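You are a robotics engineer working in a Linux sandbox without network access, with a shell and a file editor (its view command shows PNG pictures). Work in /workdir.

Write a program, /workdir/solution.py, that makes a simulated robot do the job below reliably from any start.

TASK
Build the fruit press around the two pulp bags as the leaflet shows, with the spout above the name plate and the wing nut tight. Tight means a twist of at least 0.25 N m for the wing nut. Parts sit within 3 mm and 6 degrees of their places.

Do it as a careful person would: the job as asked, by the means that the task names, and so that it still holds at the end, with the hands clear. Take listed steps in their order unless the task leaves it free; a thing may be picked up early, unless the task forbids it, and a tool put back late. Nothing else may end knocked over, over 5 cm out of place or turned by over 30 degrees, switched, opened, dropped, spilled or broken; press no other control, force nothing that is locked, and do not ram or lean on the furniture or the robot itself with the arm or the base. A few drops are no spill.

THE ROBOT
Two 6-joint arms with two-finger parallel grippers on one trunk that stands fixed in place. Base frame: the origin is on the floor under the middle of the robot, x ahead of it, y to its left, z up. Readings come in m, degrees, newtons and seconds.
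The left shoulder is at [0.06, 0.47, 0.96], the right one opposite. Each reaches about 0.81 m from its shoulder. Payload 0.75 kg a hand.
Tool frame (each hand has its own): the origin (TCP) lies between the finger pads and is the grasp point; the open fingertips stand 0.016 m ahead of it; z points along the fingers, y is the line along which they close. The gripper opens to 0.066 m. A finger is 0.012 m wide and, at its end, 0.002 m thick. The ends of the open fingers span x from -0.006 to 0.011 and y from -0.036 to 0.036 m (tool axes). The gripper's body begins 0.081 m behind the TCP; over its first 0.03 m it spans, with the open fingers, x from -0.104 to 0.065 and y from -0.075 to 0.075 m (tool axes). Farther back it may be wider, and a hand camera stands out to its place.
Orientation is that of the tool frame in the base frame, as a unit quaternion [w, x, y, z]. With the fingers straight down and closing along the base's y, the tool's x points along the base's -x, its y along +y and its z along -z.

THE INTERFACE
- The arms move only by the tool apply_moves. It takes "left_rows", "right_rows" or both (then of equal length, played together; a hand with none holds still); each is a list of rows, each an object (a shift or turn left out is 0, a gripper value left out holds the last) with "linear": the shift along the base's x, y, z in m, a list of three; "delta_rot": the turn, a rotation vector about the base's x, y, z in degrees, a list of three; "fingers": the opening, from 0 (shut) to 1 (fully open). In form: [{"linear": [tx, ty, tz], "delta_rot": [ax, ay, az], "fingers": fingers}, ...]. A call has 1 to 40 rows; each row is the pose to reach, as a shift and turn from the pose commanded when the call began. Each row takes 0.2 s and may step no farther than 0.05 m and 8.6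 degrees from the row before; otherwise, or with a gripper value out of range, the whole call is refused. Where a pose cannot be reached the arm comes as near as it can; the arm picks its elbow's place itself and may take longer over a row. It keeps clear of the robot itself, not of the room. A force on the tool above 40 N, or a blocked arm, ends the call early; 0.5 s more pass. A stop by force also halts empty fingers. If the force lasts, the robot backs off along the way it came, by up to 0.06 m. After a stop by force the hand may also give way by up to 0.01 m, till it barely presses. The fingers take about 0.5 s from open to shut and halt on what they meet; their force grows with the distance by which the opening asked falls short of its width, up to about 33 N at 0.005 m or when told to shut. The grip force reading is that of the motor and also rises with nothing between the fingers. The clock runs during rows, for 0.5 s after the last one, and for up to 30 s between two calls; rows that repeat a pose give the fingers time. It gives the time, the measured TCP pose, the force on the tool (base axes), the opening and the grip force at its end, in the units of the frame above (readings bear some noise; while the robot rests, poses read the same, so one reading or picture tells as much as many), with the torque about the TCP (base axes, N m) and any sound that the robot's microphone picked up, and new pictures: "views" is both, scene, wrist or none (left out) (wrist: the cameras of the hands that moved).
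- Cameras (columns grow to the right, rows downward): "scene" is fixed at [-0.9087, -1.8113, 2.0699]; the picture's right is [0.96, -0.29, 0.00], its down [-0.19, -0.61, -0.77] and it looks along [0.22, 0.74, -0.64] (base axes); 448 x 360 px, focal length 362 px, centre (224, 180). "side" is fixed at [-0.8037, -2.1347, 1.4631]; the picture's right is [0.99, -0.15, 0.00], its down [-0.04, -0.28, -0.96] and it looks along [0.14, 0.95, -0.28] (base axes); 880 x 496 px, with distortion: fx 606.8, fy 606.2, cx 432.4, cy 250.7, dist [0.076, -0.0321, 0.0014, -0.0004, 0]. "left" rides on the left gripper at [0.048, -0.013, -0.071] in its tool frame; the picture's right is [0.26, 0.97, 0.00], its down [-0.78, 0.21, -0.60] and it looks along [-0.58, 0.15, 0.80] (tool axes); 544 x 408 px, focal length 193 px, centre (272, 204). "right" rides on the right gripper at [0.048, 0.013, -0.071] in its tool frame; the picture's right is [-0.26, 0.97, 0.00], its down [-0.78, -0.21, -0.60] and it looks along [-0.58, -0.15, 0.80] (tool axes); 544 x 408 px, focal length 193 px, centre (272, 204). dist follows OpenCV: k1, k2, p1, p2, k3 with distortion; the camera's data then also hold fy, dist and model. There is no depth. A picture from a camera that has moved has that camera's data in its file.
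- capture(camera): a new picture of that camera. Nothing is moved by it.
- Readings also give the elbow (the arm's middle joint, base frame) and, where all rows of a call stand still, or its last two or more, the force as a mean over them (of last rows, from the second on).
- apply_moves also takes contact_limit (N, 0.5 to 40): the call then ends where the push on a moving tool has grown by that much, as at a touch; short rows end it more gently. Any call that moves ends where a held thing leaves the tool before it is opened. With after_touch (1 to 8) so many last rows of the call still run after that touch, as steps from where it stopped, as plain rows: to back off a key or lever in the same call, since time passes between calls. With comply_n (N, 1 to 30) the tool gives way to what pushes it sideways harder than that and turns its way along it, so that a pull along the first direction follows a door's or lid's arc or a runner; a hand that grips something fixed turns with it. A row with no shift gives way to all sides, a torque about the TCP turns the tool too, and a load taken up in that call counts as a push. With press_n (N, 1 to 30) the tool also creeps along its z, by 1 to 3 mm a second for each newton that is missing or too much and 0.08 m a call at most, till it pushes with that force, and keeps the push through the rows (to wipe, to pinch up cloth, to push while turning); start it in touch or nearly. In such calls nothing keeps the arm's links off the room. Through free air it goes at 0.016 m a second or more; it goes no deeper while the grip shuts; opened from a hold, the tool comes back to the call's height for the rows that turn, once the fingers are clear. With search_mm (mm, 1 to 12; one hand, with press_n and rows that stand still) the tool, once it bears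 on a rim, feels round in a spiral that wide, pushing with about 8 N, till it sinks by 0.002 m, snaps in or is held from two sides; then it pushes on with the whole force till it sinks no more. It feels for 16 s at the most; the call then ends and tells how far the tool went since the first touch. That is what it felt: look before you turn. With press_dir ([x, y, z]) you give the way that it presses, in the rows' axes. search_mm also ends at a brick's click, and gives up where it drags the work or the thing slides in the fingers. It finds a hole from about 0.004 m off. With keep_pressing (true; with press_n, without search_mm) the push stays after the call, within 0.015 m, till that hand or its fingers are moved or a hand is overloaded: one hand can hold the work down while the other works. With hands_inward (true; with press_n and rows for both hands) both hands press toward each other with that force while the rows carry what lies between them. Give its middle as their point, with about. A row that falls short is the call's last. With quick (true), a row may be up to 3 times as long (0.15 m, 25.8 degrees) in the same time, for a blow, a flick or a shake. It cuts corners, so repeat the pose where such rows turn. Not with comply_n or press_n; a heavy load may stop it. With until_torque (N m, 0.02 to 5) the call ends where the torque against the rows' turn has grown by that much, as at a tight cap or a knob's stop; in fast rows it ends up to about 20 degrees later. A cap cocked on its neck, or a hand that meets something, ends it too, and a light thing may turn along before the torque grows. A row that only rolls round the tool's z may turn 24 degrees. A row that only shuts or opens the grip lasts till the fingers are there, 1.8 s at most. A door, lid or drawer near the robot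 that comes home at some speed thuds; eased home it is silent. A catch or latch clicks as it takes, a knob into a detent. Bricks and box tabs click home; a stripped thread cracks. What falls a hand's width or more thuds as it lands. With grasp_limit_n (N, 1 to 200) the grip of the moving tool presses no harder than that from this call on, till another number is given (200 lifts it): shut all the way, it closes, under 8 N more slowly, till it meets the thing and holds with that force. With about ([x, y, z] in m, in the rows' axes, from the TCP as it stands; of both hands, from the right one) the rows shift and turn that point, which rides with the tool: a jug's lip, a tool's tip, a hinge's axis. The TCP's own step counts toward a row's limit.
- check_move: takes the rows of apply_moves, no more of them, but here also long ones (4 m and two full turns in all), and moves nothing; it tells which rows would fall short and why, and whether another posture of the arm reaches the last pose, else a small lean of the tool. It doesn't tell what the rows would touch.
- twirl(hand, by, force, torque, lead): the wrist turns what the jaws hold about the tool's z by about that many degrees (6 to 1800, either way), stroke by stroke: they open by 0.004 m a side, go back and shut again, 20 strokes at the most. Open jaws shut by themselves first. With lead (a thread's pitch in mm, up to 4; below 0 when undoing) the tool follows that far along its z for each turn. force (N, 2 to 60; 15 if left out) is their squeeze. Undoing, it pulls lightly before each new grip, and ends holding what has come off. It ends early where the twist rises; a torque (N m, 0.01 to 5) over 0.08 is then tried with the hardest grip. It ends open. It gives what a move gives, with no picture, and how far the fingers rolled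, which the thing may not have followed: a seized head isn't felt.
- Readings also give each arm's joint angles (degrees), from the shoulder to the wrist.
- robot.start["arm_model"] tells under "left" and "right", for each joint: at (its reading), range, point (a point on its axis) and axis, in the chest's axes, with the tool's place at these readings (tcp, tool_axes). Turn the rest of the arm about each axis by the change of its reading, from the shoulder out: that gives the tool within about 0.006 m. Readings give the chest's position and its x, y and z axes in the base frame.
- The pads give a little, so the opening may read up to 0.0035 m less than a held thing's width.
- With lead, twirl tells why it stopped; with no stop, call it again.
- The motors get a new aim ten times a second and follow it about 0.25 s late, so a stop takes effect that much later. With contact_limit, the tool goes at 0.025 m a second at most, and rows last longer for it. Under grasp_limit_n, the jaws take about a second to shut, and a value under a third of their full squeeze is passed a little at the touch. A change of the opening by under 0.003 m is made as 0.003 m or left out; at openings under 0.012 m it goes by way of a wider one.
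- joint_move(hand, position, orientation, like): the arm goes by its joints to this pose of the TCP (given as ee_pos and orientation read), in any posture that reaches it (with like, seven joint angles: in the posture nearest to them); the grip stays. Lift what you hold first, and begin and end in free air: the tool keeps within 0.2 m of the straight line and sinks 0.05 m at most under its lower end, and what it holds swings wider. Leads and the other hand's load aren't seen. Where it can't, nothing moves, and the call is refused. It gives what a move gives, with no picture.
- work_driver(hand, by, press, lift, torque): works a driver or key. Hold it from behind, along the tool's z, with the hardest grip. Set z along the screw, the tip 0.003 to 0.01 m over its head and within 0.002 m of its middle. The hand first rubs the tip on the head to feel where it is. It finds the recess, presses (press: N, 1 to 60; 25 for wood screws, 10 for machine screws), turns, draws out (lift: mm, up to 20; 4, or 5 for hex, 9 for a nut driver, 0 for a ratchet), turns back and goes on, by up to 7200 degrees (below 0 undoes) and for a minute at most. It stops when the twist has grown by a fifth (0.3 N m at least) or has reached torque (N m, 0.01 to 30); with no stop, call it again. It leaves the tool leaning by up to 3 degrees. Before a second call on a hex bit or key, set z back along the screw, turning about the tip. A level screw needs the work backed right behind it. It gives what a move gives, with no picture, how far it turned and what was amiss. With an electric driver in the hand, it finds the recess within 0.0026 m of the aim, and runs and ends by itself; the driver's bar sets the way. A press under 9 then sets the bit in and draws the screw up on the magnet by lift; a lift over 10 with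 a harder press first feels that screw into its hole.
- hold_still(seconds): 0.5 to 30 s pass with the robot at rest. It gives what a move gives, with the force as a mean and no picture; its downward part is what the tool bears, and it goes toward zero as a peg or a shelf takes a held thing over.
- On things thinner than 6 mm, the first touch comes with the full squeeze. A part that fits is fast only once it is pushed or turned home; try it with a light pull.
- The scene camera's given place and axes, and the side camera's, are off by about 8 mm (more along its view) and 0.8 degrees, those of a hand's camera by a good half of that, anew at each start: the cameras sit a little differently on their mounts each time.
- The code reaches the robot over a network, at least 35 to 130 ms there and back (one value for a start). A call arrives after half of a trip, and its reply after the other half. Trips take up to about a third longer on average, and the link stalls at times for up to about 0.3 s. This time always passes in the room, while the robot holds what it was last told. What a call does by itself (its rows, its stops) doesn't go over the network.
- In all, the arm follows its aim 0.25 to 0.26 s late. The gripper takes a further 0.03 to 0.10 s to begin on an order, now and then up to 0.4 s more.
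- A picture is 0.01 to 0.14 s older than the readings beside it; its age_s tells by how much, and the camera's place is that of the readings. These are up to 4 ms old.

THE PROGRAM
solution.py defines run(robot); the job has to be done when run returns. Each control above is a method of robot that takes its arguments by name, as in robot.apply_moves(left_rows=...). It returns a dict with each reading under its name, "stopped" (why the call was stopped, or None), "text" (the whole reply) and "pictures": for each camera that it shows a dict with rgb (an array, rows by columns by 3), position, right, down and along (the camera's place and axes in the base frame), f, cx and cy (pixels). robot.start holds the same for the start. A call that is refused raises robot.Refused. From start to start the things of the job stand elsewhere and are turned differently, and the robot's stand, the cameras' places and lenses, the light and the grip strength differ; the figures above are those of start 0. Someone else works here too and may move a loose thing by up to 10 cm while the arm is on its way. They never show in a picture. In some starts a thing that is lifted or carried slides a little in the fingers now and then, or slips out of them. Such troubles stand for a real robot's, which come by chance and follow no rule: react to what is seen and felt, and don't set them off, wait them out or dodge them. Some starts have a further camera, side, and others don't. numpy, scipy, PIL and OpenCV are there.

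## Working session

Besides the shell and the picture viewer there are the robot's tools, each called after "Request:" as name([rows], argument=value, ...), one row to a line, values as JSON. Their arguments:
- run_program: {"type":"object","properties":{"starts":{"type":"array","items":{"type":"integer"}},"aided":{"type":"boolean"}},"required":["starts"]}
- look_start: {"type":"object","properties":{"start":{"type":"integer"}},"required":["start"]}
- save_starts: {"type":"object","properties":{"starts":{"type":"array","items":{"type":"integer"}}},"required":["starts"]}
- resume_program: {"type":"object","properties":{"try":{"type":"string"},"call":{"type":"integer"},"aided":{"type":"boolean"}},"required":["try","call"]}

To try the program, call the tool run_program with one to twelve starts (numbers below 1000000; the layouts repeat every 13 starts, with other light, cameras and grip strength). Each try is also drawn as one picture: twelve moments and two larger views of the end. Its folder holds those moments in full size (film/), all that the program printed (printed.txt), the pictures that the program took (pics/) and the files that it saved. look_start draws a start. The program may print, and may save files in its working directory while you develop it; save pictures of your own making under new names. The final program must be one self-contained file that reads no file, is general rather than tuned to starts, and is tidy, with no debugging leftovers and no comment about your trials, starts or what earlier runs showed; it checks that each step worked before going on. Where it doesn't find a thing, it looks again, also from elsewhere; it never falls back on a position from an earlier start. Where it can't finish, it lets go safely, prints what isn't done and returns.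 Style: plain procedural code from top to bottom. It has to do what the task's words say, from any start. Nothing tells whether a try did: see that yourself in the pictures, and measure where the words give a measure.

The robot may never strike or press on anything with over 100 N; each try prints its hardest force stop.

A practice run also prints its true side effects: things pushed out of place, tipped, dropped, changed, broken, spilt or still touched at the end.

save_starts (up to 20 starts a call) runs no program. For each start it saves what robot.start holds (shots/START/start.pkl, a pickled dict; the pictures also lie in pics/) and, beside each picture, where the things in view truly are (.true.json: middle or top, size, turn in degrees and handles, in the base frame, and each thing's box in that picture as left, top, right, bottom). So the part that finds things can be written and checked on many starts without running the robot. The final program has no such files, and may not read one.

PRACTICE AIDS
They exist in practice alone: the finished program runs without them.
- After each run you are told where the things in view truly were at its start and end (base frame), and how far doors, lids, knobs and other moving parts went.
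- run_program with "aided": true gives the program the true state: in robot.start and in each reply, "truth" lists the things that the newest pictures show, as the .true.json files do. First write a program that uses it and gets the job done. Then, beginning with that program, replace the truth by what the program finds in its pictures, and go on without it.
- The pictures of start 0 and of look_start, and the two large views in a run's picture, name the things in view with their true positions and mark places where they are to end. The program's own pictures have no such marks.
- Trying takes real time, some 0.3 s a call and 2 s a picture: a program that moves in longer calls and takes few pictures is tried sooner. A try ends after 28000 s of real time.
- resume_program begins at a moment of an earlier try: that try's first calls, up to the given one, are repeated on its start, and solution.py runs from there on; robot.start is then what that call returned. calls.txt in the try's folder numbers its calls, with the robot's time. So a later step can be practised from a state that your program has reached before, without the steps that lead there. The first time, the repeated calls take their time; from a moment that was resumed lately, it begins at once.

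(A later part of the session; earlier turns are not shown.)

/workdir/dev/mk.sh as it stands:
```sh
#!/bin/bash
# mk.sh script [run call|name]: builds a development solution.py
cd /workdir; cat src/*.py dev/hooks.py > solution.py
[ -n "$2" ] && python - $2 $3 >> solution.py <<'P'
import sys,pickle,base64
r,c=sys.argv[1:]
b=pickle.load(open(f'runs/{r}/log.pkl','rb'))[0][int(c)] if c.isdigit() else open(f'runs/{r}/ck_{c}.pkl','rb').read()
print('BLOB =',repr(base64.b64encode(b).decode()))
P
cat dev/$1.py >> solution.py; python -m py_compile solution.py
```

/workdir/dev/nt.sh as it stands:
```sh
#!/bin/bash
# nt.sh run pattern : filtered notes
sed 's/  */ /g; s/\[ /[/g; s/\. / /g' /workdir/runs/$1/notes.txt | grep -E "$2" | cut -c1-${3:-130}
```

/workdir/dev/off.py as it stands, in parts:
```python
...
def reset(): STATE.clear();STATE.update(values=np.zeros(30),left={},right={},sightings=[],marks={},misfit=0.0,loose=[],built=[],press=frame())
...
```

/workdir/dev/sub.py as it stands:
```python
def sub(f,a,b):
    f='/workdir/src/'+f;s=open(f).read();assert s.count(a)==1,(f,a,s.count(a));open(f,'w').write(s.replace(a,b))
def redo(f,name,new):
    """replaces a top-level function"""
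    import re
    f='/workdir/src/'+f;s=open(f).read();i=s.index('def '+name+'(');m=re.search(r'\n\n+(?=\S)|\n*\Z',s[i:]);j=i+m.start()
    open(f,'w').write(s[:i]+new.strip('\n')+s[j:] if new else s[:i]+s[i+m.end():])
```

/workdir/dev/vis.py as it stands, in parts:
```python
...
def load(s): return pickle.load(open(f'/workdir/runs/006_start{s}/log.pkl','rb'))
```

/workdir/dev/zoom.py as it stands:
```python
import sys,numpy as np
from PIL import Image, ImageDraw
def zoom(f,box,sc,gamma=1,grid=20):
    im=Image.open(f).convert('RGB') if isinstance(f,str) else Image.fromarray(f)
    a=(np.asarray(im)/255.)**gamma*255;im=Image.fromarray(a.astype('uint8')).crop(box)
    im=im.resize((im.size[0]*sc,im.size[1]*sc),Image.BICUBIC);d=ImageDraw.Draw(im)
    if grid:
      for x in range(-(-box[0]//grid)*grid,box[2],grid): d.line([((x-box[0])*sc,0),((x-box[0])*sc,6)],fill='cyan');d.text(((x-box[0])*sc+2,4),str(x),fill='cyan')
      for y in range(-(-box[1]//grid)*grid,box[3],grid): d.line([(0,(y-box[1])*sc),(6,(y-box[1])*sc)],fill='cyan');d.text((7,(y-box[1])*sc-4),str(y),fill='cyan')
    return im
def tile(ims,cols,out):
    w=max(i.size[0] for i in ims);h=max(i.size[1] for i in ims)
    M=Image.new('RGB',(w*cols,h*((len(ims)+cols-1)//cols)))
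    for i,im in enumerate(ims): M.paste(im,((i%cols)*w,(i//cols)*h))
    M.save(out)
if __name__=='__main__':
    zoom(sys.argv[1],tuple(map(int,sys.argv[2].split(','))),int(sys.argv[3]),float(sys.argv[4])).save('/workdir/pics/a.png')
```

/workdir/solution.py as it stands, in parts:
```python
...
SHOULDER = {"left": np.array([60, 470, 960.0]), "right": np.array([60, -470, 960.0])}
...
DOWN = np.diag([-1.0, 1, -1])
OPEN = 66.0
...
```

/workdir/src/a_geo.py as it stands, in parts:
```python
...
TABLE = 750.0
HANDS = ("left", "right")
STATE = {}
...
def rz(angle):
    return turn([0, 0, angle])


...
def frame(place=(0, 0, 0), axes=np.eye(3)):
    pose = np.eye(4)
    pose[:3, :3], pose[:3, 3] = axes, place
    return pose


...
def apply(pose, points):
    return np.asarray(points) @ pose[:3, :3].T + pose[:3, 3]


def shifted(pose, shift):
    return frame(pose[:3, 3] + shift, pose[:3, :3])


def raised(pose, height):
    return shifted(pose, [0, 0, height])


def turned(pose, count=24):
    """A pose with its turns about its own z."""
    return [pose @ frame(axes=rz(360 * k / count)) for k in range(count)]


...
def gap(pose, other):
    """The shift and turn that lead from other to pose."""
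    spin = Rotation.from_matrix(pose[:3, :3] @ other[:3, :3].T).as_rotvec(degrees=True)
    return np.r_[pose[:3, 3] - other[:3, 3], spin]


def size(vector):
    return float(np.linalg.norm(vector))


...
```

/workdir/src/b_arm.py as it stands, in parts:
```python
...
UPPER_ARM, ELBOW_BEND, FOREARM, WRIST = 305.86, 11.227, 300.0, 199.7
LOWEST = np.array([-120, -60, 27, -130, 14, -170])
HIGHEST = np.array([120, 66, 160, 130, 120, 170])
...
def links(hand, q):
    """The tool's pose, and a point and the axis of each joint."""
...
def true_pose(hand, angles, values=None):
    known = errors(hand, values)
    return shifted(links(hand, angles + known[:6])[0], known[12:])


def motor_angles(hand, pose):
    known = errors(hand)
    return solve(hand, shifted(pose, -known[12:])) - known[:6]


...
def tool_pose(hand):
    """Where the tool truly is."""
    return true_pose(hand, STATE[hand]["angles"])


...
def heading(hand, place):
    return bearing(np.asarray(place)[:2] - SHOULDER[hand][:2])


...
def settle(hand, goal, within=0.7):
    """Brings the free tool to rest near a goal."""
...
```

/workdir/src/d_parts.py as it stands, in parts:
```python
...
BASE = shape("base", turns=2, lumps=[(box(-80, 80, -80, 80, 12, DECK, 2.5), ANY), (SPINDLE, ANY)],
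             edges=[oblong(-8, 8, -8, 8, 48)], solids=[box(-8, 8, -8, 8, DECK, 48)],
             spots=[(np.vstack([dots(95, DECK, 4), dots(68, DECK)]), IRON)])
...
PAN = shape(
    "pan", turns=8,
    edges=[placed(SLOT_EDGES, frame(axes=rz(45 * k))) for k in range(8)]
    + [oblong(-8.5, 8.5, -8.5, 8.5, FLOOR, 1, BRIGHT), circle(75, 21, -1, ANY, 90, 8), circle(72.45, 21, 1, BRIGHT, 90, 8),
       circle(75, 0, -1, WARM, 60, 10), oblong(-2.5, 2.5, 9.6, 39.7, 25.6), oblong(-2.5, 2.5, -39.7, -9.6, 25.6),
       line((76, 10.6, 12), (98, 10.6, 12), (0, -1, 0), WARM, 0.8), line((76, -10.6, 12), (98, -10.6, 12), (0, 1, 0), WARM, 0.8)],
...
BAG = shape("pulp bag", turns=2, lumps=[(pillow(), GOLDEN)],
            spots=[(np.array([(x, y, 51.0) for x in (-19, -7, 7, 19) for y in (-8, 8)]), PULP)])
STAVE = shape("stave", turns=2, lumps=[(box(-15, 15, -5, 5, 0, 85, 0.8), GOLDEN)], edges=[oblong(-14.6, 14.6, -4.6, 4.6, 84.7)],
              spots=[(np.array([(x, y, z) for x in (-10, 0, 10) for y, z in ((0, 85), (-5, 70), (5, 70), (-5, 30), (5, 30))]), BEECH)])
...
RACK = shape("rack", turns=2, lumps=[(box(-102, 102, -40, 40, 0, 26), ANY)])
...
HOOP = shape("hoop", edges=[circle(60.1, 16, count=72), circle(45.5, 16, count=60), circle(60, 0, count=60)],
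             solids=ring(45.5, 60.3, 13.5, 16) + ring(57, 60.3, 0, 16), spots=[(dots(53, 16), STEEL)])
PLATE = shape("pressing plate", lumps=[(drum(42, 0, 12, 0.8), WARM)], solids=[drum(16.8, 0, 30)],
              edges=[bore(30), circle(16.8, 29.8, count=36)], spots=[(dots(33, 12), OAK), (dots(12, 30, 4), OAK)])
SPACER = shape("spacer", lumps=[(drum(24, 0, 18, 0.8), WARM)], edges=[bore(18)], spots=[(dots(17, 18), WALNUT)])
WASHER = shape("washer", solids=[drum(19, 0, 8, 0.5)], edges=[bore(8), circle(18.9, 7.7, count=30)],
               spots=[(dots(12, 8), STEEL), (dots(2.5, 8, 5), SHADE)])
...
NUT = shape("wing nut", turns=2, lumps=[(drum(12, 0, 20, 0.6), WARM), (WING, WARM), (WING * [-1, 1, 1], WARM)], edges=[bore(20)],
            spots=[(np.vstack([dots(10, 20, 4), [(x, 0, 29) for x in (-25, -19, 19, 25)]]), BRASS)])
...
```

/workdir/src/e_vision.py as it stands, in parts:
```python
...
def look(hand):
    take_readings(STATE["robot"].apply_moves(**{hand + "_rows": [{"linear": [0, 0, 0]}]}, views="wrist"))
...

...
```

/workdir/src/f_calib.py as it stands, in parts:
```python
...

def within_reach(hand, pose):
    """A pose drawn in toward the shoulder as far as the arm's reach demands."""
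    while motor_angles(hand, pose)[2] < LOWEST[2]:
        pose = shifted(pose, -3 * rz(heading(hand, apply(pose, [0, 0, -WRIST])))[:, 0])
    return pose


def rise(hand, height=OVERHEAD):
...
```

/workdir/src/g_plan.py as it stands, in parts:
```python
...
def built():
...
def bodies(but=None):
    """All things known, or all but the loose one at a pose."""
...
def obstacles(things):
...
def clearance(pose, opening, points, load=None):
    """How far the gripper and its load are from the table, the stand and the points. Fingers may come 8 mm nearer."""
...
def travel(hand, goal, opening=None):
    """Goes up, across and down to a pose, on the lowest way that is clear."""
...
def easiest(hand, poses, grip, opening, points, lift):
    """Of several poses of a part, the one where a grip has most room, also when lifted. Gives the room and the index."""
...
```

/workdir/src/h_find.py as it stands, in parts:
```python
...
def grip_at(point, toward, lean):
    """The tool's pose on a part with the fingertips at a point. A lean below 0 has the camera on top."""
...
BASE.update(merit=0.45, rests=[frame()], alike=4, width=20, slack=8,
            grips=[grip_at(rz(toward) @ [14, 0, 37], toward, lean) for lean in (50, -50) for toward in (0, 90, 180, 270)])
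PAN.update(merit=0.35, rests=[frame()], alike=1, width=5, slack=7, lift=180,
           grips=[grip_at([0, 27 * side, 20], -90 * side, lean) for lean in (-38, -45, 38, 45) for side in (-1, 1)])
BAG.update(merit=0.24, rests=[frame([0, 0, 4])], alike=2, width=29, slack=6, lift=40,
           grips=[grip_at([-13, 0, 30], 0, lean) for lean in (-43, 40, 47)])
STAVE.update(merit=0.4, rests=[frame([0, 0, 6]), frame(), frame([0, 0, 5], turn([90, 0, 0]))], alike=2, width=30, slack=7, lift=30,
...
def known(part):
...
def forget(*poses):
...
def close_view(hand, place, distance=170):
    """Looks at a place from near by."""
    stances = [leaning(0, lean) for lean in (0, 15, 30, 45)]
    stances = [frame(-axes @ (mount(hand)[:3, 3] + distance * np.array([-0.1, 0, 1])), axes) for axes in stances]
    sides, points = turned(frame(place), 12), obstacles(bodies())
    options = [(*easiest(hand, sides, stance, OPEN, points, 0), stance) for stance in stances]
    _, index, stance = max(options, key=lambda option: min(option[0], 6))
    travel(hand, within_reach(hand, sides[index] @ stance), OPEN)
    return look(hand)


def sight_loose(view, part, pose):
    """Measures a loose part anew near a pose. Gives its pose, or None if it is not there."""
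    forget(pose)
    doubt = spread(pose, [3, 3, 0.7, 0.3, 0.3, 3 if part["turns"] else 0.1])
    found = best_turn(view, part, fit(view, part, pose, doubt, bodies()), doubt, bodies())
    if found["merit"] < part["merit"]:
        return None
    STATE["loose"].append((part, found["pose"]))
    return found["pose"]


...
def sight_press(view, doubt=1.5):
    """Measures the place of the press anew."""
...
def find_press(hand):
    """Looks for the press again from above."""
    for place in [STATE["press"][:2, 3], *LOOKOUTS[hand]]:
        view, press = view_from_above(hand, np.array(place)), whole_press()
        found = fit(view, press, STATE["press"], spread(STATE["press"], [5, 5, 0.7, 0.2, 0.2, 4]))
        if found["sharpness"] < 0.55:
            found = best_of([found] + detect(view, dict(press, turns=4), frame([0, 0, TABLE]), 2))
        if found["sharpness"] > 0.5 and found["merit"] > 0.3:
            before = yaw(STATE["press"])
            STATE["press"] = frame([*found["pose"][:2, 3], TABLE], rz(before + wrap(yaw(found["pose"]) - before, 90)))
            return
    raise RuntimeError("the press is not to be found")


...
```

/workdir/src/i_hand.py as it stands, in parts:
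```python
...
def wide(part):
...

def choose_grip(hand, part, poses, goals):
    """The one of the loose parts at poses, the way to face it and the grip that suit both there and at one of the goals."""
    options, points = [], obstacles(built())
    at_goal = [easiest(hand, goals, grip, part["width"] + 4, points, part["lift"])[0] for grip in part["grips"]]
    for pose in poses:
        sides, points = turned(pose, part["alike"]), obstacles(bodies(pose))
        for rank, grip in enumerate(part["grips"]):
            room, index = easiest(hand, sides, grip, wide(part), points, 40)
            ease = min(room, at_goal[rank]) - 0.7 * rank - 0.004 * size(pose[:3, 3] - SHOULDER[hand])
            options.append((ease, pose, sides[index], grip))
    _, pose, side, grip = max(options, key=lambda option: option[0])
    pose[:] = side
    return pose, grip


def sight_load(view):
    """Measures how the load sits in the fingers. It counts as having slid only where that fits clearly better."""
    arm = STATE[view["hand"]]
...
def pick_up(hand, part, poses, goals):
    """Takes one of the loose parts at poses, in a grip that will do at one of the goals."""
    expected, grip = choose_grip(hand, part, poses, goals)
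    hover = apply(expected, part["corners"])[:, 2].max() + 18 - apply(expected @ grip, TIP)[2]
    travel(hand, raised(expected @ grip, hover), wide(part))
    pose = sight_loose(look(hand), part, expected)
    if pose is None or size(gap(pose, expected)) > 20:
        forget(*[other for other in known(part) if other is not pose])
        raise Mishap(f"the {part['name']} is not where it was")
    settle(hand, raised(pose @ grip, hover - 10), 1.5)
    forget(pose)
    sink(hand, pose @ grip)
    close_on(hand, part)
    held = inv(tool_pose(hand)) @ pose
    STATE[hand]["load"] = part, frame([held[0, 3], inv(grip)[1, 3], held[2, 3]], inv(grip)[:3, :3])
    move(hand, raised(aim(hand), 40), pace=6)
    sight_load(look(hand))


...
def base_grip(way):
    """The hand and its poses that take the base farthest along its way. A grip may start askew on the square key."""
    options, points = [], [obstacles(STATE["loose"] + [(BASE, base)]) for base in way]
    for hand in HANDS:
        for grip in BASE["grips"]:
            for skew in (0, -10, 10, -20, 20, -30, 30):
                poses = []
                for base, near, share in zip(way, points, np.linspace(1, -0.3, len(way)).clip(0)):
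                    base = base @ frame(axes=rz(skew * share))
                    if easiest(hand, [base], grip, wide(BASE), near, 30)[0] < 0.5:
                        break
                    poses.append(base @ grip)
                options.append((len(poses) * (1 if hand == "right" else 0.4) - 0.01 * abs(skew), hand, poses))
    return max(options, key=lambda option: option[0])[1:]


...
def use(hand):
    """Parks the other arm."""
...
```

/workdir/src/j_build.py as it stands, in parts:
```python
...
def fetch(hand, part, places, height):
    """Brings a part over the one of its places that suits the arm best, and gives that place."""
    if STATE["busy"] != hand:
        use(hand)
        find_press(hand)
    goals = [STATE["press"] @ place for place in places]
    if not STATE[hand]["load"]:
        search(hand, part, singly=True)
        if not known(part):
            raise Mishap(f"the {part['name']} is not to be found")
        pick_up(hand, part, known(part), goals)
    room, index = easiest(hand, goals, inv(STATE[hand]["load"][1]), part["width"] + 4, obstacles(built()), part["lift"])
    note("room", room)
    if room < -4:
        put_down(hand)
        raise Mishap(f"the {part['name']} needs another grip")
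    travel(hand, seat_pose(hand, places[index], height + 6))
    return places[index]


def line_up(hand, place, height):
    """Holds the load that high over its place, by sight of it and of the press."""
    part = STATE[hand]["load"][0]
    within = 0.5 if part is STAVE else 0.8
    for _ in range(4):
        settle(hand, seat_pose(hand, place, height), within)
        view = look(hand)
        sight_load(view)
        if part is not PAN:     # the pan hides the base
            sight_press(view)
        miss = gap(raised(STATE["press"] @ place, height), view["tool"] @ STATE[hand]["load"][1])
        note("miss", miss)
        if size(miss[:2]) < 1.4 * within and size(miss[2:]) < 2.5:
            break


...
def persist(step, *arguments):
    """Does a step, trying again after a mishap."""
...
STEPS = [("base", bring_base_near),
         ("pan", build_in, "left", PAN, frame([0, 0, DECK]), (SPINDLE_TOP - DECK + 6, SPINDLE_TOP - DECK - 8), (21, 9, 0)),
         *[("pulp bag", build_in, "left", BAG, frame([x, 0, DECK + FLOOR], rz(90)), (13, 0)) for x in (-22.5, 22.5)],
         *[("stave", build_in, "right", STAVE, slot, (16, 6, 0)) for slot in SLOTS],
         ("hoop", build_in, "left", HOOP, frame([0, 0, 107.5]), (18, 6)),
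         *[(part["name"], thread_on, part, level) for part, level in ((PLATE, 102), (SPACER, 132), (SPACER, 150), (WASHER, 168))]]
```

View /workdir/pics/a.png

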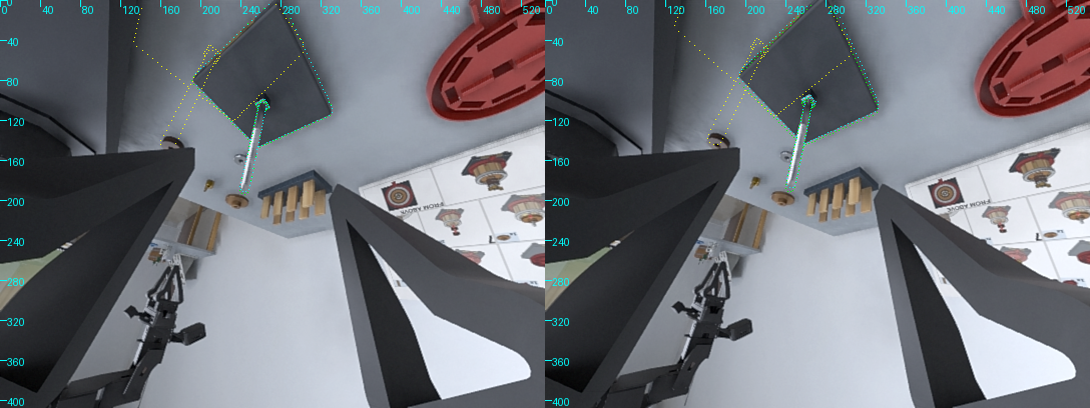

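```bash
cd /workdir/dev && python - <<'P'
from sub import *
sub('j_build.py','''    if STATE["busy"] != hand:
        use(hand)
        find_press(hand)
    goals =''','''    use(hand)
    goals =''')
sub('j_build.py','''        pick_up(hand, part, known(part), goals)
''','''        if part is PAN:     # it will hide the base, so the empty hand looks from where it is to go
            travel(hand, raised(goals[0] @ choose_grip(hand, part, known(part), goals)[1], 25), OPEN)
            sight_press(look(hand), 3)
        pick_up(hand, part, known(part), goals)
''')
sub('j_build.py','if part is not PAN:     # the pan hides the base','if part is not PAN:')
sub('h_find.py','[5, 5, 0.7, 0.2, 0.2, 4]','[5, 5, 2, 0.5, 0.5, 4]')
P
./mk.sh s5
```

```text
(no output)
```

Request:
run_program(starts=[0,3,5])

```text
start 0: the program ran to its end; ended at 384 s after 128 calls; force stops 0; side effects: none; picture: runs/021_start0/film.png
truly, at the start (base frame, m): press base middle [0.547, 0.023, 0.851], turned -88.0 degrees; juice pan middle [0.541, 0.205, 0.763], turned -86.0 degrees; pulp bag middle [0.634, 0.364, 0.781], turned -2.0 degrees; pulp bag middle [0.636, 0.424, 0.781], turned -2.0 degrees; basket stave middle [0.557, -0.141, 0.798], turned -71.0 degrees; basket stave middle [0.574, -0.19, 0.798], turned -71.0 degrees; basket stave middle [0.591, -0.239, 0.798], turned -71.0 degrees; basket stave middle [0.607, -0.288, 0.798], turned -71.0 degrees; basket stave middle [0.611, -0.123, 0.798], turned -71.0 degrees; basket stave middle [0.627, -0.172, 0.798], turned -71.0 degrees; basket stave middle [0.644, -0.221, 0.798], turned -71.0 degrees; basket stave middle [0.66, -0.271, 0.798], turned -71.0 degrees; basket hoop middle [0.46, 0.425, 0.758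], turned -72.0 degrees; pressing plate middle [0.496, -0.42, 0.765], turned -75.0 degrees; spacer block middle [0.484, -0.102, 0.759], turned -88.0 degrees; spacer block middle [0.484, -0.171, 0.759], turned -106.0 degrees
truly, at the end (base frame, m): press base middle [0.547, 0.023, 0.851], turned -88.0 degrees; juice pan middle [0.541, 0.205, 0.763], turned -86.0 degrees; pulp bag middle [0.634, 0.364, 0.781], turned -2.0 degrees; pulp bag middle [0.636, 0.424, 0.781], turned -2.0 degrees; basket stave middle [0.557, -0.141, 0.798], turned -71.0 degrees; basket stave middle [0.574, -0.19, 0.798], turned -71.0 degrees; basket stave middle [0.591, -0.239, 0.798], turned -71.0 degrees; basket stave middle [0.607, -0.288, 0.798], turned -71.0 degrees; basket stave middle [0.611, -0.123, 0.798], turned -71.0 degrees; basket stave middle [0.627, -0.172, 0.798], turned -71.0 degrees; basket stave middle [0.644, -0.221, 0.798], turned -71.0 degrees; basket stave middle [0.66, -0.271, 0.798], turned -71.0 degrees; basket hoop middle [0.46, 0.425, 0.758], turned -72.0 degrees; pressing plate middle [0.496, -0.42, 0.765], turned -75.0 degrees; spacer block middle [0.272, -0.359, 0.759], turned -163.0 degrees; spacer block middle [0.272, -0.499, 0.759], turned -165.0 degrees
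RuntimeError: the base cannot be gripped

start 3: the program ran to its end; ended at 308 s after 100 calls; force stops 0; side effects: none; picture: runs/021_start3/film.png
truly, at the start (base frame, m): press base middle [0.561, -0.191, 0.851], turned -86.0 degrees; juice pan middle [0.506, 0.014, 0.763], turned -88.0 degrees; pulp bag middle [0.711, 0.178, 0.781], turned 14.0 degrees; pulp bag middle [0.696, 0.236, 0.781], turned 14.0 degrees; basket stave middle [0.564, -0.336, 0.798], turned -89.0 degrees; basket stave middle [0.565, -0.388, 0.798], turned -89.0 degrees; basket stave middle [0.566, -0.44, 0.798], turned -89.0 degrees; basket stave middle [0.567, -0.492, 0.798], turned -89.0 degrees; basket stave middle [0.62, -0.335, 0.798], turned -89.0 degrees; basket stave middle [0.621, -0.387, 0.798], turned -89.0 degrees; basket stave middle [0.622, -0.439, 0.798], turned -89.0 degrees; basket stave middle [0.623, -0.491, 0.798], turned -89.0 degrees; basket hoop middle [0.419, 0.235, 0.758], turned -88.0 degrees; pressing plate middle [0.537, -0.585, 0.765], turned -79.0 degrees; spacer block middle [0.402, -0.247, 0.759], turned -91.0 degrees; spacer block middle [0.49, -0.349, 0.759], turned -91.0 degrees
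truly, at the end (base frame, m): press base middle [0.561, -0.191, 0.851], turned -86.0 degrees; juice pan middle [0.506, 0.014, 0.763], turned -88.0 degrees; pulp bag middle [0.711, 0.178, 0.781], turned 14.0 degrees; pulp bag middle [0.696, 0.236, 0.781], turned 14.0 degrees; basket stave middle [0.564, -0.336, 0.798], turned -89.0 degrees; basket stave middle [0.565, -0.388, 0.798], turned -89.0 degrees; basket stave middle [0.566, -0.44, 0.798], turned -89.0 degrees; basket stave middle [0.567, -0.492, 0.798], turned -89.0 degrees; basket stave middle [0.62, -0.335, 0.798], turned -89.0 degrees; basket stave middle [0.621, -0.387, 0.798], turned -89.0 degrees; basket stave middle [0.622, -0.439, 0.798], turned -89.0 degrees; basket stave middle [0.623, -0.491, 0.798], turned -89.0 degrees; basket hoop middle [0.419, 0.235, 0.758], turned -88.0 degrees; pressing plate middle [0.537, -0.585, 0.765], turned -79.0 degrees; spacer block middle [0.276, -0.32, 0.759], turned -90.0 degrees; spacer block middle [0.49, -0.349, 0.759], turned -91.0 degrees
RuntimeError: the base cannot be gripped

start 5: the program ran to its end; ended at 334 s after 108 calls; force stops 0; side effects: none; picture: runs/021_start5/film.png
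truly, at the start (base frame, m): press base middle [0.523, -0.067, 0.851], turned -84.0 degrees; juice pan middle [0.545, 0.111, 0.763], turned -90.0 degrees; pulp bag middle [0.648, 0.262, 0.781], turned 6.0 degrees; pulp bag middle [0.642, 0.321, 0.781], turned 6.0 degrees; basket stave middle [0.591, -0.237, 0.798], turned -97.0 degrees; basket stave middle [0.585, -0.288, 0.798], turned -97.0 degrees; basket stave middle [0.578, -0.34, 0.798], turned -97.0 degrees; basket stave middle [0.572, -0.392, 0.798], turned -97.0 degrees; basket stave middle [0.647, -0.244, 0.798], turned -97.0 degrees; basket stave middle [0.64, -0.295, 0.798], turned -97.0 degrees; basket stave middle [0.634, -0.347, 0.798], turned -97.0 degrees; basket stave middle [0.628, -0.398, 0.798], turned -97.0 degrees; basket hoop middle [0.48, 0.294, 0.758], turned -67.0 degrees; pressing plate middle [0.532, -0.521, 0.765], turned -66.0 degrees; spacer block middle [0.384, -0.112, 0.759], turned -69.0 degrees; spacer block middle [0.38, -0.203, 0.759], turned -86.0 degrees
truly, at the end (base frame, m): press base middle [0.523, -0.067, 0.851], turned -84.0 degrees; juice pan middle [0.545, 0.111, 0.763], turned -90.0 degrees; pulp bag middle [0.648, 0.262, 0.781], turned 6.0 degrees; pulp bag middle [0.642, 0.321, 0.781], turned 6.0 degrees; basket stave middle [0.591, -0.237, 0.798], turned -97.0 degrees; basket stave middle [0.585, -0.288, 0.798], turned -97.0 degrees; basket stave middle [0.578, -0.34, 0.798], turned -97.0 degrees; basket stave middle [0.572, -0.392, 0.798], turned -97.0 degrees; basket stave middle [0.647, -0.244, 0.798], turned -97.0 degrees; basket stave middle [0.64, -0.295, 0.798], turned -97.0 degrees; basket stave middle [0.634, -0.347, 0.798], turned -97.0 degrees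; basket stave middle [0.628, -0.398, 0.798], turned -97.0 degrees; basket hoop middle [0.48, 0.294, 0.758], turned -67.0 degrees; pressing plate middle [0.532, -0.521, 0.765], turned -66.0 degrees; spacer block middle [0.277, -0.394, 0.759], turned -85.0 degrees; spacer block middle [0.308, -0.494, 0.759], turned -141.0 degrees
RuntimeError: the base cannot be gripped
```

```bash
cd /workdir/dev; for s in 0 3 5; do echo "== $s"; ./nt.sh 021_start$s "MISHAP|SITS|TEXT" 100; done
```

```text
== 0
[115 v28] MISHAP the base cannot be gripped
[122 v29] MISHAP the base cannot be gripped
[128 v30] MISHAP the base cannot be gripped
== 3
[87 v28] MISHAP the base cannot be gripped
[94 v29] MISHAP the base cannot be gripped
[100 v30] MISHAP the base cannot be gripped
== 5
[95 v26] MISHAP the base cannot be gripped
[102 v27] MISHAP the base cannot be gripped
[108 v28] MISHAP the base cannot be gripped
```

```bash
cd /workdir/dev && cut -c1-260 f1.py; ls ../shots
```

```text
from off import *
reset()
def grip(p,toward,lean):
    A=leaning(toward,lean);return frame(np.array(p)-A@TIP,A)
print({p['name']:len(p['cloud']) for p in (BASE,PAN,BAG,STAVE,HOOP,PLATE,RACK,NUT)})
SL=[frame([0,0,DECK],rz(45*k))@frame([SLOT_RADIUS,0,SLOT_FLOOR],rz(90)) for k in range(8)]
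BG=[frame([s*21.5,0,48],rz(90)) for s in (-1,1)]
for x,y,a in ((340,-145,163),(350,-155,163),(350,-135,166)):
    P=STATE['press']=frame([x,y,TABLE],rz(a));print('--',x,y,a,round(heading('right',[x,y])))
    STATE['built']=[(BASE,frame())];pts=obstacles(built())
    for h in HANDS: print('key',h,{(t,l):round(r,1) for t in (0,90,180,270) for l in (50,55,-50,-55) for r in [float(easiest(h,[P],grip([0,0,39],t,l),30,pts,0)[0])] if r>-3})
    print('pan',{(y_,l):round(r,1) for y_ in (28,-28) for l in (-30,-38,-45,38,45) for r in [float(easiest('left',[raised(P,32)],grip([0,y_,19],-90*np.sign(y_*l),l),15,pts,180)[0])] if r>-3})
    STATE['built']+=[(PAN,frame([0,0,32]))];pts=obstacles(built())
    print('bag',{(k,l):round(r,1) for k in (0,1) for l in (-30,-38,-45,38,45) for r in [float(easiest('left',turned(P@BG[k],2),grip([-14*np.sign(l),0,30],0,l),36,pts,40)[0])] if r>-3})
    STATE['built']+=[(BAG,b) for b in BG];pts=obstacles(built())
    for l in (0,10,20,30,40,45): print('stave',l,np.array([easiest('right',[P@s],grip([0,0,71],90,l),37,pts,25)[0] for s in SL]).round(0),np.array([motor_angles('right',P@s@grip([0,0,71],90,l))[5] for s in SL]).round(0))
    print('nut',motor_angles('right',frame([x,y,975],DOWN)))
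0
1
10
11
12
2
3
4
5
6
7
8
9
```

```bash
cd /workdir/dev && python - <<'P'
import json,glob,collections
for s in range(13):
    seen={}
    for f in glob.glob(f'/workdir/shots/{s}/pics/*.true.json'):
        d=json.load(open(f));d=d if isinstance(d,list) else next(v for v in d.values() if isinstance(v,list))
        for t in d:
            if 'middle' in t: seen[(t['name'],tuple(t['middle']))]=t
    if s==0: print({k:str(v)[:30] for k,v in t.items()})
    c=collections.Counter(k[0] for k in seen);print(s,[c[n] for n in ('press base','juice pan','pulp bag','basket stave','basket hoop','pressing plate','spacer block','thrust washer','wing nut')],end='; ')
P
```

```text
{'name': 'spacer block', 'centre': '[0.484, -0.171, 0.759]', 'size': '[0.048, 0.046, 0.018]', 'yaw': '-106.0', 'tilt': '0', 'foot_top_z': '[0.75, 0.768]', 'box': '[0, 91, 31, 128]'}
0 [0, 0, 0, 0, 0, 0, 0, 0, 0]; 1 [0, 0, 0, 0, 0, 0, 0, 0, 0]; 2 [0, 0, 0, 0, 0, 0, 0, 0, 0]; 3 [0, 0, 0, 0, 0, 0, 0, 0, 0]; 4 [0, 0, 0, 0, 0, 0, 0, 0, 0]; 5 [0, 0, 0, 0, 0, 0, 0, 0, 0]; 6 [0, 0, 0, 0, 0, 0, 0, 0, 0]; 7 [0, 0, 0, 0, 0, 0, 0, 0, 0]; 8 [0, 0, 0, 0, 0, 0, 0, 0, 0]; 9 [0, 0, 0, 0, 0, 0, 0, 0, 0]; 10 [0, 0, 0, 0, 0, 0, 0, 0, 0]; 11 [0, 0, 0, 0, 0, 0, 0, 0, 0]; 12 [0, 0, 0, 0, 0, 0, 0, 0, 0]; 
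```

```bash
cd /workdir/dev && cat > dry.py <<'P'
"""dry.py layouts...: plans the whole job without the simulator"""
from off import *
import off,json,traceback
N={'press base':BASE,'juice pan':PAN,'pulp bag':BAG,'basket stave':STAVE,'basket hoop':HOOP,'pressing plate':PLATE,'spacer block':SPACER,'thrust washer':WASHER,'wing nut':NUT}
def layout(s):
    seen={}
    for f in glob.glob(f'/workdir/shots/{s}/pics/*.true.json'):
        d=json.load(open(f));d=d if isinstance(d,list) else next(v for v in d.values() if isinstance(v,list))
        for t in d:
            if t['name'] in N: seen[(t['name'],tuple(t['centre']))]=t
    out=[]
    for t in seen.values():
        p=N[t['name']];X=frame([*(1000*np.array(t['centre'][:2])),1000*t['foot_top_z'][0]],rz(t['yaw']-90*(p is BASE or p is PAN)))
        out.append((p,X@frame([-11.5,0,0]) if p is PAN else X))
    st=[X for p,X in out if p is STAVE];out.append((RACK,frame([*np.mean([X[:2,3] for X in st],0),TABLE],st[0][:3,:3])))
    for p,xy in ((WASHER,(400,-400)),(NUT,(440,-470))):
        if not any(q is p for q,_ in out): out.append((p,frame([*xy,TABLE],rz(20))))
    return out
M={}
def fsend(hand,path,opening=None,gain=0,**o):
    arm=STATE[hand];f=sys._getframe(1);who=[]
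    while f: who.append(f.f_code.co_name);f=f.f_back
    Q=np.array(path);M['rows']=M.get('rows',0)+len(path)+2.5
    M['lim']=min(M.get('lim',99),(Q-[-175,-104,2,-175,-105,-175]).min(),([175,70,178,175,126,175]-Q).min())
    M['sing']=min(M.get('sing',99),Q[:,4].min())
    P=[links(hand,q)[0] for q in path]
    M['step']=max([M.get('step',0)]+[size(gap(a,b)[3:]) for a,b in zip(P,P[1:])])
    if opening is not None: arm['opening']=max(opening,M.get('w',0)-1.5)
    if 'travel' in who or 'park' in who or 'view_from_above' in who:
        pts=obstacles(bodies());M['clear']=min([M.get('clear',99)]+[clearance(p,arm['opening'],pts) for p in P[::2]])
    arm['aim']=arm['angles']=path[-1];STATE['reply']={'stopped':None,'time':0};return True
_c=off.close_on
def fclose(hand,part): M['w']=part['width'];_c(hand,part)
off.close_on=fclose;off.send=fsend;off.look=lambda h:{'hand':h,'tool':tool_pose(h)}
off.fit=off.refine=lambda v,p,g,*a,**k:{'pose':g.copy(),'merit':.8,'sharpness':.8}
def fnote(*a):
    if a[0]=='room': M['room']=a[1]
    if a[0]=='MISHAP': print('!!',a[1],end=' ')
off.note=fnote;off.back_off=lambda:None;off.TRIES=1
for s in map(int,sys.argv[1:]):
    reset();L=layout(s);STATE.update(loose=[t for t in L if t[0] is not BASE],press=[X for p,X in L if p is BASE][0],built=[(BASE,frame())],busy='right')
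    for h in HANDS: q=motor_angles(h,frame([380,SHOULDER[h][1],1030],DOWN));STATE[h].update(load=None,aim=q,angles=q,opening=66)
    R=[];print(s,end=': ')
    for st in STEPS:
        M.clear()
        try: persist(*st[1:])
        except RuntimeError: print(st[0]);break
        R.append(dict(M))
    for k,f in (('room',min),('clear',min),('lim',min),('sing',min),('step',max)):
        c=[(r[k],STEPS[i][0]) for i,r in enumerate(R) if k in r]
        if c: v,n=f(c);print(f'{k} {v:.1f} {n};',end=' ')
    print('t',int(sum(r.get('rows',0) for r in R)*.2))
P
time (python dry.py 0 1 2 3 4 5 6 > /tmp/a & python dry.py 7 8 9 10 11 12 > /tmp/b; wait; cat /tmp/a /tmp/b)
python - <<'P'
from off import *
reset();STATE.update(press=frame([500,0,750]),built=[(BASE,frame())]);pts=obstacles(built())
for x in (6,10,12,14): print(x,[round(clearance(STATE['press']@grip_at(np.array([x,0,37]),0,l),36,pts),1) for l in (50,52,54,56,-40,-45,-50)])
P
```

```text
0: !! the base cannot be gripped base
t 0
1: !! the base cannot be gripped base
t 0
2: !! the base cannot be gripped base
t 0
3: !! the base cannot be gripped base
t 0
4: !! the base cannot be gripped base
t 0
5: !! the base cannot be gripped base
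t 0
6: !! the base cannot be gripped base
t 0
7: !! the base cannot be gripped base
t 0
8: !! the base cannot be gripped base
t 0
9: !! the base cannot be gripped base
t 0
10: !! the base cannot be gripped base
t 0
11: !! the base cannot be gripped base
t 0
12: !! the base cannot be gripped base
t 0
6 [np.float64(8.0), np.float64(11.0), np.float64(10.8), np.float64(10.6), np.float64(-3.3), np.float64(3.0), np.float64(8.8)]
10 [np.float64(5.2), np.float64(9.2), np.float64(12.5), np.float64(11.6), np.float64(-6.4), np.float64(0.1), np.float64(5.7)]
12 [np.float64(3.7), np.float64(7.6), np.float64(11.7), np.float64(9.9), np.float64(-7.9), np.float64(-1.3), np.float64(4.2)]
14 [np.float64(2.1), np.float64(6.0), np.float64(10.0), np.float64(8.3), np.float64(-9.4), np.float64(-2.7), np.float64(2.7)]
real	0m7.504s
user	0m11.229s
sys	0m0.258s
```

```bash
cd /workdir/dev && python - <<'P'
from sub import *
sub('h_find.py','[14, 0, 37], toward, lean) for lean in (50, -50)','[14, 0, 37.5], toward, lean) for lean in (53, -54)')
P
cat > dry.sh <<'P'
#!/bin/bash
cd /workdir/dev; python dry.py 0 1 2 3 4 5 6 > /tmp/a 2>&1 & python dry.py 7 8 9 10 11 12 > /tmp/b 2>&1; wait; cat /tmp/a /tmp/b | tail -20
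P
chmod +x dry.sh; time ./dry.sh
```

```text
3: !! a place is out of reach stave
room 1.6 stave; clear 11.9 pan; lim -1.4 pulp bag; sing 22.3 base; step 6.7 stave; t 384
4: !! a place is out of reach stave
room 6.3 pulp bag; clear 5.8 base; lim 5.9 base; sing 17.0 pulp bag; step 6.7 pan; t 425
5: !! a place is out of reach stave
room 4.3 stave; clear 11.5 pulp bag; lim 8.1 stave; sing 20.1 pulp bag; step 6.5 pulp bag; t 416
6: !! a place is out of reach base
t 0
7: !! a place is out of reach pan
clear 6.9 base; lim 6.1 base; sing 22.3 base; step 6.2 base; t 300
8: !! a place is out of reach stave
room 6.3 pulp bag; clear 7.0 base; lim 6.9 pan; sing 15.9 pulp bag; step 6.7 pan; t 548
9: !! a place is out of reach base
t 0
10: !! a place is out of reach stave
room 6.3 pulp bag; clear 7.1 base; lim 6.6 pan; sing 19.2 pulp bag; step 6.7 pan; t 547
11: !! a place is out of reach stave
room 6.3 pulp bag; clear 5.7 base; lim 2.0 base; sing 20.0 base; step 6.9 pulp bag; t 557
12: !! a place is out of reach pan
clear 7.0 base; lim 6.6 base; sing 22.3 base; step 5.0 base; t 300
real	0m29.026s
user	0m55.021s
sys	0m0.164s
```

```bash
cd /workdir/dev && python - <<'P'
s=open('dry.py').read()
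s=s.replace("""    if a[0]=='MISHAP': print('!!',a[1],end=' ')""","""    if a[0]=='MISHAP':
        fr=[f for f,_ in traceback.walk_tb(sys.exc_info()[2])];l=fr[-1].f_locals
        print('!!',a[1],[f.f_code.co_name for f in fr[-4:-1]],*([motor_angles(l['hand'],g).astype(int) for g in l['goals']] if 'goals' in l and 'start' in l else []),end=' ')""").replace("print(st[0]);break","print(st[0],end=' ');break")
open('dry.py','w').write(s)
P
./dry.sh | cut -c1-170
```

```text
0: !! a place is out of reach ['fetch', 'pick_up', 'sink'] [ 13  36  98 -55   8  63] pulp bag room 3.6 pan; clear -3.2 base; lim 1.4 pan; sing 22.3 base; step 6.5 pan; t 
1: !! a place is out of reach ['build_in', 'fetch', 'travel'] [ 57  40  28  -7 129 159] [ 57  46  50  -5 101 162] stave room 6.4 pulp bag; clear 5.8 base; lim 5.9 base; s
2: !! a place is out of reach ['fetch', 'pick_up', 'sink'] [ 43  71  30 -43  49  65] pulp bag room 6.3 pulp bag; clear 11.7 pulp bag; lim 9.4 pulp bag; sing 33.4 base; st
3: !! a place is out of reach ['build_in', 'fetch', 'travel'] [ 55  40  28 -10 129 151] [ 55  47  49  -8 101 155] stave room 1.6 stave; clear 11.9 pan; lim -1.4 pulp bag;
4: !! a place is out of reach ['build_in', 'fetch', 'travel'] [ 57  40  29  -7 129 158] [ 57  46  51  -6 101 162] stave room 6.3 pulp bag; clear 5.8 base; lim 5.9 base; s
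5: !! a place is out of reach ['build_in', 'fetch', 'travel'] [ 54  40  27  -9 129 154] [ 54  46  50  -7 101 158] stave room 4.3 stave; clear 11.5 pulp bag; lim 8.1 stave
6: !! a place is out of reach ['bring_base_near', 'draw_base', 'travel'] [  31   60   27   43  126 -121] [  31   67   36   36  114 -133] base t 0
7: !! a place is out of reach ['use', 'park', 'rise'] [  29   46   42   43  125 -120] pan clear 6.9 base; lim 6.1 base; sing 22.3 base; step 6.2 base; t 300
8: !! a place is out of reach ['build_in', 'fetch', 'travel'] [ 58  40  28  -7 129 159] [ 58  46  50  -5 101 162] stave room 6.3 pulp bag; clear 7.0 base; lim 6.9 pan; si
9: !! a place is out of reach ['bring_base_near', 'draw_base', 'travel'] [  32   59   30   42  125 -122] [  32   67   36   37  114 -132] base t 0
10: !! a place is out of reach ['build_in', 'fetch', 'travel'] [ 57  40  29  -7 129 159] [ 57  46  51  -5 101 162] stave room 6.3 pulp bag; clear 7.1 base; lim 6.6 pan; s
11: !! a place is out of reach ['build_in', 'fetch', 'travel'] [ 57  40  29  -7 129 159] [ 57  46  51  -5 101 162] stave room 6.3 pulp bag; clear 5.7 base; lim 2.0 base; 
12: !! a place is out of reach ['use', 'park', 'rise'] [  29   46   42   43  125 -120] pan clear 7.0 base; lim 6.6 base; sing 22.3 base; step 5.0 base; t 300
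```

```bash
cd /workdir/dev && python - <<'P'
from sub import *
sub('b_arm.py','27, -130, 14','27, -130, 10')
redo('f_calib.py','within_reach','''
def within_reach(hand, pose):
    """A pose drawn in toward the shoulder and tilted as far as the arm's joints demand."""
    while motor_angles(hand, pose)[2] < LOWEST[2]:
        pose = shifted(pose, -3 * rz(heading(hand, apply(pose, [0, 0, -WRIST])))[:, 0])
    return true_pose(hand, motor_angles(hand, pose).clip(LOWEST, HIGHEST))
''')
redo('i_hand.py','choose_grip','''
def choose_grip(hand, part, poses, goals):
    """The one of the loose parts at poses, turned to face the hand, and the grip that suit there and, if they can, at a goal.
    A bag may be gripped askew; the jaws then turn it."""
    options, points = [], obstacles(built())
    at_goal = [max(-3, easiest(hand, goals, grip, part["width"] + 4, points, part["lift"])[0]) for grip in part["grips"]]
    for pose in poses:
        sides, points = turned(pose, part["alike"]), obstacles(bodies(pose))
        for rank, grip in enumerate(part["grips"]):
            for skew in (0, -12, 12, -24, 24) if part is BAG else (0,):
                room, index = easiest(hand, sides, frame(axes=rz(skew)) @ grip, wide(part), points, 40)
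                ease = min(room, at_goal[rank]) - 0.4 * rank - 0.15 * abs(skew) - 0.004 * size(pose[:3, 3] - SHOULDER[hand])
                options.append((ease + min(room, 0), pose, sides[index], frame(axes=rz(skew)), grip))
    _, pose, side, skew, grip = max(options, key=lambda option: option[0])
    pose[:] = side
    return pose, skew, grip
''')
sub('i_hand.py','expected, grip = choose_grip','expected, skew, grip = choose_grip')
sub('i_hand.py','travel(hand, raised(expected @ grip, hover), wide(part))','travel(hand, raised(expected @ skew @ grip, hover), wide(part))')
sub('i_hand.py','''    settle(hand, raised(pose @ grip, hover - 10), 1.5)
    forget(pose)
''','''    forget(pose)
    pose = pose @ skew
    settle(hand, raised(pose @ grip, hover - 10), 1.5)
''')
sub('j_build.py','known(part), goals)[1], 25)','known(part), goals)[2], 25)')
sub('h_find.py','width=29, slack=6, lift=40,\n           grips=[grip_at([-13, 0, 30], 0, lean) for lean in (-43, 40, 47)])','width=29, slack=9, lift=40,\n           grips=[grip_at([-13, 0, 30], 0, lean) for lean in (-43, 40, 47, -52, 55, 25)])')
sub('i_hand.py','''                    if easiest(hand, [base], grip, wide(BASE), near, 30)[0] < 0.5:''','''                    if easiest(hand, [base], grip, wide(BASE), near, 30)[0] < 0.5 or motor_angles(hand, base @ grip)[4] > 90:''')
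P
./dry.sh | cut -c1-170
```

```text
0: room 3.8 stave; clear -3.2 base; lim 5.0 base; sing 19.3 stave; step 6.5 stave; t 1268
1: room 3.9 stave; clear 2.1 base; lim 5.9 stave; sing 16.0 pulp bag; step 6.6 stave; t 1254
2: room 3.9 stave; clear 11.7 pulp bag; lim 5.9 stave; sing 18.0 stave; step 6.8 pulp bag; t 1011
3: room 1.6 stave; clear 11.9 pan; lim 5.9 stave; sing 15.9 stave; step 6.7 stave; t 1069
4: room 3.9 stave; clear 6.0 pan; lim 5.9 stave; sing 17.0 pulp bag; step 6.6 pulp bag; t 1092
5: room 3.9 stave; clear 11.5 pulp bag; lim 5.9 stave; sing 19.0 pulp bag; step 6.6 pulp bag; t 1113
6: room 3.9 stave; clear 3.9 base; lim 5.9 stave; sing 16.5 stave; step 6.8 stave; t 1220
7: room 3.1 stave; clear -0.3 base; lim 5.9 stave; sing 18.4 stave; step 6.8 pulp bag; t 1225
8: room 3.9 stave; clear 1.1 base; lim 5.9 stave; sing 15.9 pulp bag; step 6.6 hoop; t 1216
9: room 3.9 stave; clear 6.4 pan; lim 5.9 stave; sing 16.3 stave; step 6.7 hoop; t 1132
10: room 3.9 stave; clear 3.1 base; lim 5.9 stave; sing 17.8 pulp bag; step 6.7 pulp bag; t 1231
11: room 3.9 stave; clear 2.0 base; lim 3.5 pan; sing 17.9 stave; step 6.9 pulp bag; t 1226
12: room 3.0 stave; clear -0.8 base; lim 5.9 stave; sing 15.6 pulp bag; step 6.5 stave; t 1227
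```

```bash
cd /workdir/dev && sed -i "s/^    arm\['aim'\]=arm\['angles'\]=path\[-1\];/    if M.get('clear',99)<M.get('c0',4): M['c0']=M['clear'];print('(',who[1:4],M['clear'].round(1),min(bodies(),key=lambda b:min(clearance(p,arm['opening'],obstacles([b])) for p in P))[0]['name'],np.argmin([clearance(p,arm['opening'],pts) for p in P]),len(P),end=') ')\n&/" dry.py && python dry.py 0 12 1 | cut -c1-400
```

```text
0: ( ['travel', 'draw_base', 'bring_base_near'] -3.2 base 0 6) room 3.8 stave; clear -3.2 base; lim 5.0 base; sing 19.3 stave; step 6.5 stave; t 1268
12: ( ['travel', 'draw_base', 'bring_base_near'] -0.8 base 0 5) room 3.0 stave; clear -0.8 base; lim 5.9 stave; sing 15.6 pulp bag; step 6.5 stave; t 1227
1: ( ['travel', 'draw_base', 'bring_base_near'] 2.1 base 0 5) ( ['travel', 'draw_base', 'bring_base_near'] 2.1 base 0 5) ( ['rise', 'park', 'use'] 2.1 base 0 17) room 3.9 stave; clear 2.1 base; lim 5.9 stave; sing 16.0 pulp bag; step 6.6 stave; t 1254
```

```bash
cd /workdir/dev && ./mk.sh s5
```

```text
(no output)
```

Request:
run_program(starts=[0,3])

```text
start 0: the program ran to its end; ended at 1058 s after 379 calls; force stops 0; side effects: press pan is still touched; picture: runs/022_start0/film.png
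truly, at the start (base frame, m): press base middle [0.547, 0.023, 0.851], turned -88.0 degrees; juice pan middle [0.541, 0.205, 0.763], turned -86.0 degrees; pulp bag middle [0.634, 0.364, 0.781], turned -2.0 degrees; pulp bag middle [0.636, 0.424, 0.781], turned -2.0 degrees; basket stave middle [0.557, -0.141, 0.798], turned -71.0 degrees; basket stave middle [0.574, -0.19, 0.798], turned -71.0 degrees; basket stave middle [0.591, -0.239, 0.798], turned -71.0 degrees; basket stave middle [0.607, -0.288, 0.798], turned -71.0 degrees; basket stave middle [0.611, -0.123, 0.798], turned -71.0 degrees; basket stave middle [0.627, -0.172, 0.798], turned -71.0 degrees; basket stave middle [0.644, -0.221, 0.798], turned -71.0 degrees; basket stave middle [0.66, -0.271, 0.798], turned -71.0 degrees; basket hoop middle [0.46, 0.425, 0.758], turned -72.0 degrees; pressing plate middle [0.496, -0.42, 0.765], turned -75.0 degrees; spacer block middle [0.484, -0.102, 0.759], turned -88.0 degrees; spacer block middle [0.484, -0.171, 0.759], turned -106.0 degrees
truly, at the end (base frame, m): press base middle [0.342, -0.133, 0.851], turned -100.0 degrees; juice pan middle [0.331, -0.131, 0.795], turned -101.0 degrees; pulp bag middle [0.634, 0.364, 0.781], turned -2.0 degrees; pulp bag middle [0.636, 0.424, 0.781], turned -2.0 degrees; basket stave middle [0.557, -0.141, 0.798], turned -71.0 degrees; basket stave middle [0.574, -0.19, 0.798], turned -71.0 degrees; basket stave middle [0.591, -0.239, 0.798], turned -71.0 degrees; basket stave middle [0.607, -0.288, 0.798], turned -71.0 degrees; basket stave middle [0.611, -0.123, 0.798], turned -71.0 degrees; basket stave middle [0.627, -0.172, 0.798], turned -71.0 degrees; basket stave middle [0.644, -0.221, 0.798], turned -71.0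 degrees; basket stave middle [0.66, -0.271, 0.798], turned -71.0 degrees; basket hoop middle [0.46, 0.425, 0.758], turned -72.0 degrees; pressing plate middle [0.496, -0.42, 0.765], turned -75.0 degrees; spacer block middle [0.272, -0.358, 0.759], turned -163.0 degrees; spacer block middle [0.271, -0.5, 0.759], turned -162.0 degrees
RuntimeError: the pan does not go down

start 3: the program ran to its end; ended at 395 s after 133 calls; force stops 0; side effects: press base is still touched; picture: runs/022_start3/film.png
truly, at the start (base frame, m): press base middle [0.561, -0.191, 0.851], turned -86.0 degrees; juice pan middle [0.506, 0.014, 0.763], turned -88.0 degrees; pulp bag middle [0.711, 0.178, 0.781], turned 14.0 degrees; pulp bag middle [0.696, 0.236, 0.781], turned 14.0 degrees; basket stave middle [0.564, -0.336, 0.798], turned -89.0 degrees; basket stave middle [0.565, -0.388, 0.798], turned -89.0 degrees; basket stave middle [0.566, -0.44, 0.798], turned -89.0 degrees; basket stave middle [0.567, -0.492, 0.798], turned -89.0 degrees; basket stave middle [0.62, -0.335, 0.798], turned -89.0 degrees; basket stave middle [0.621, -0.387, 0.798], turned -89.0 degrees; basket stave middle [0.622, -0.439, 0.798], turned -89.0 degrees; basket stave middle [0.623, -0.491, 0.798], turned -89.0 degrees; basket hoop middle [0.419, 0.235, 0.758], turned -88.0 degrees; pressing plate middle [0.537, -0.585, 0.765], turned -79.0 degrees; spacer block middle [0.402, -0.247, 0.759], turned -91.0 degrees; spacer block middle [0.49, -0.349, 0.759], turned -91.0 degrees
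truly, at the end (base frame, m): press base middle [0.499, -0.196, 0.851], turned -95.0 degrees; juice pan middle [0.506, 0.014, 0.763], turned -88.0 degrees; pulp bag middle [0.711, 0.178, 0.781], turned 14.0 degrees; pulp bag middle [0.696, 0.236, 0.781], turned 14.0 degrees; basket stave middle [0.564, -0.336, 0.798], turned -89.0 degrees; basket stave middle [0.565, -0.388, 0.798], turned -89.0 degrees; basket stave middle [0.566, -0.44, 0.798], turned -89.0 degrees; basket stave middle [0.567, -0.492, 0.798], turned -89.0 degrees; basket stave middle [0.62, -0.335, 0.798], turned -89.0 degrees; basket stave middle [0.621, -0.387, 0.798], turned -89.0 degrees; basket stave middle [0.622, -0.439, 0.798], turned -89.0 degrees; basket stave middle [0.623, -0.491, 0.798], turned -89.0 degrees; basket hoop middle [0.419, 0.235, 0.758], turned -88.0 degrees; pressing plate middle [0.537, -0.585, 0.765], turned -79.0 degrees; spacer block middle [0.276, -0.319, 0.759], turned -89.0 degrees; spacer block middle [0.49, -0.349, 0.759], turned -91.0 degrees
RuntimeError: stopped in row 5 (right hand): the held thing left the tool; the commanded pose is now the measured one
```

```bash
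cd /workdir/dev; for s in 0 3; do echo "== $s"; ./nt.sh 022_start$s "MISHAP|SITS|TEXT" 100; done
```

```text
== 0
[238 v39] MISHAP the pan does not go down
[291 v41] MISHAP the pan does not go down
[379 v45] MISHAP the pan does not go down
== 3
[93 v27] MISHAP stopped in row 7 (right hand): the held thing left the tool; the commanded pose is n
[113 v29] MISHAP stopped in row 4 (right hand): the held thing left the tool; the commanded pose is 
[133 v31] MISHAP stopped in row 5 (right hand): the held thing left the tool; the commanded pose is 
```

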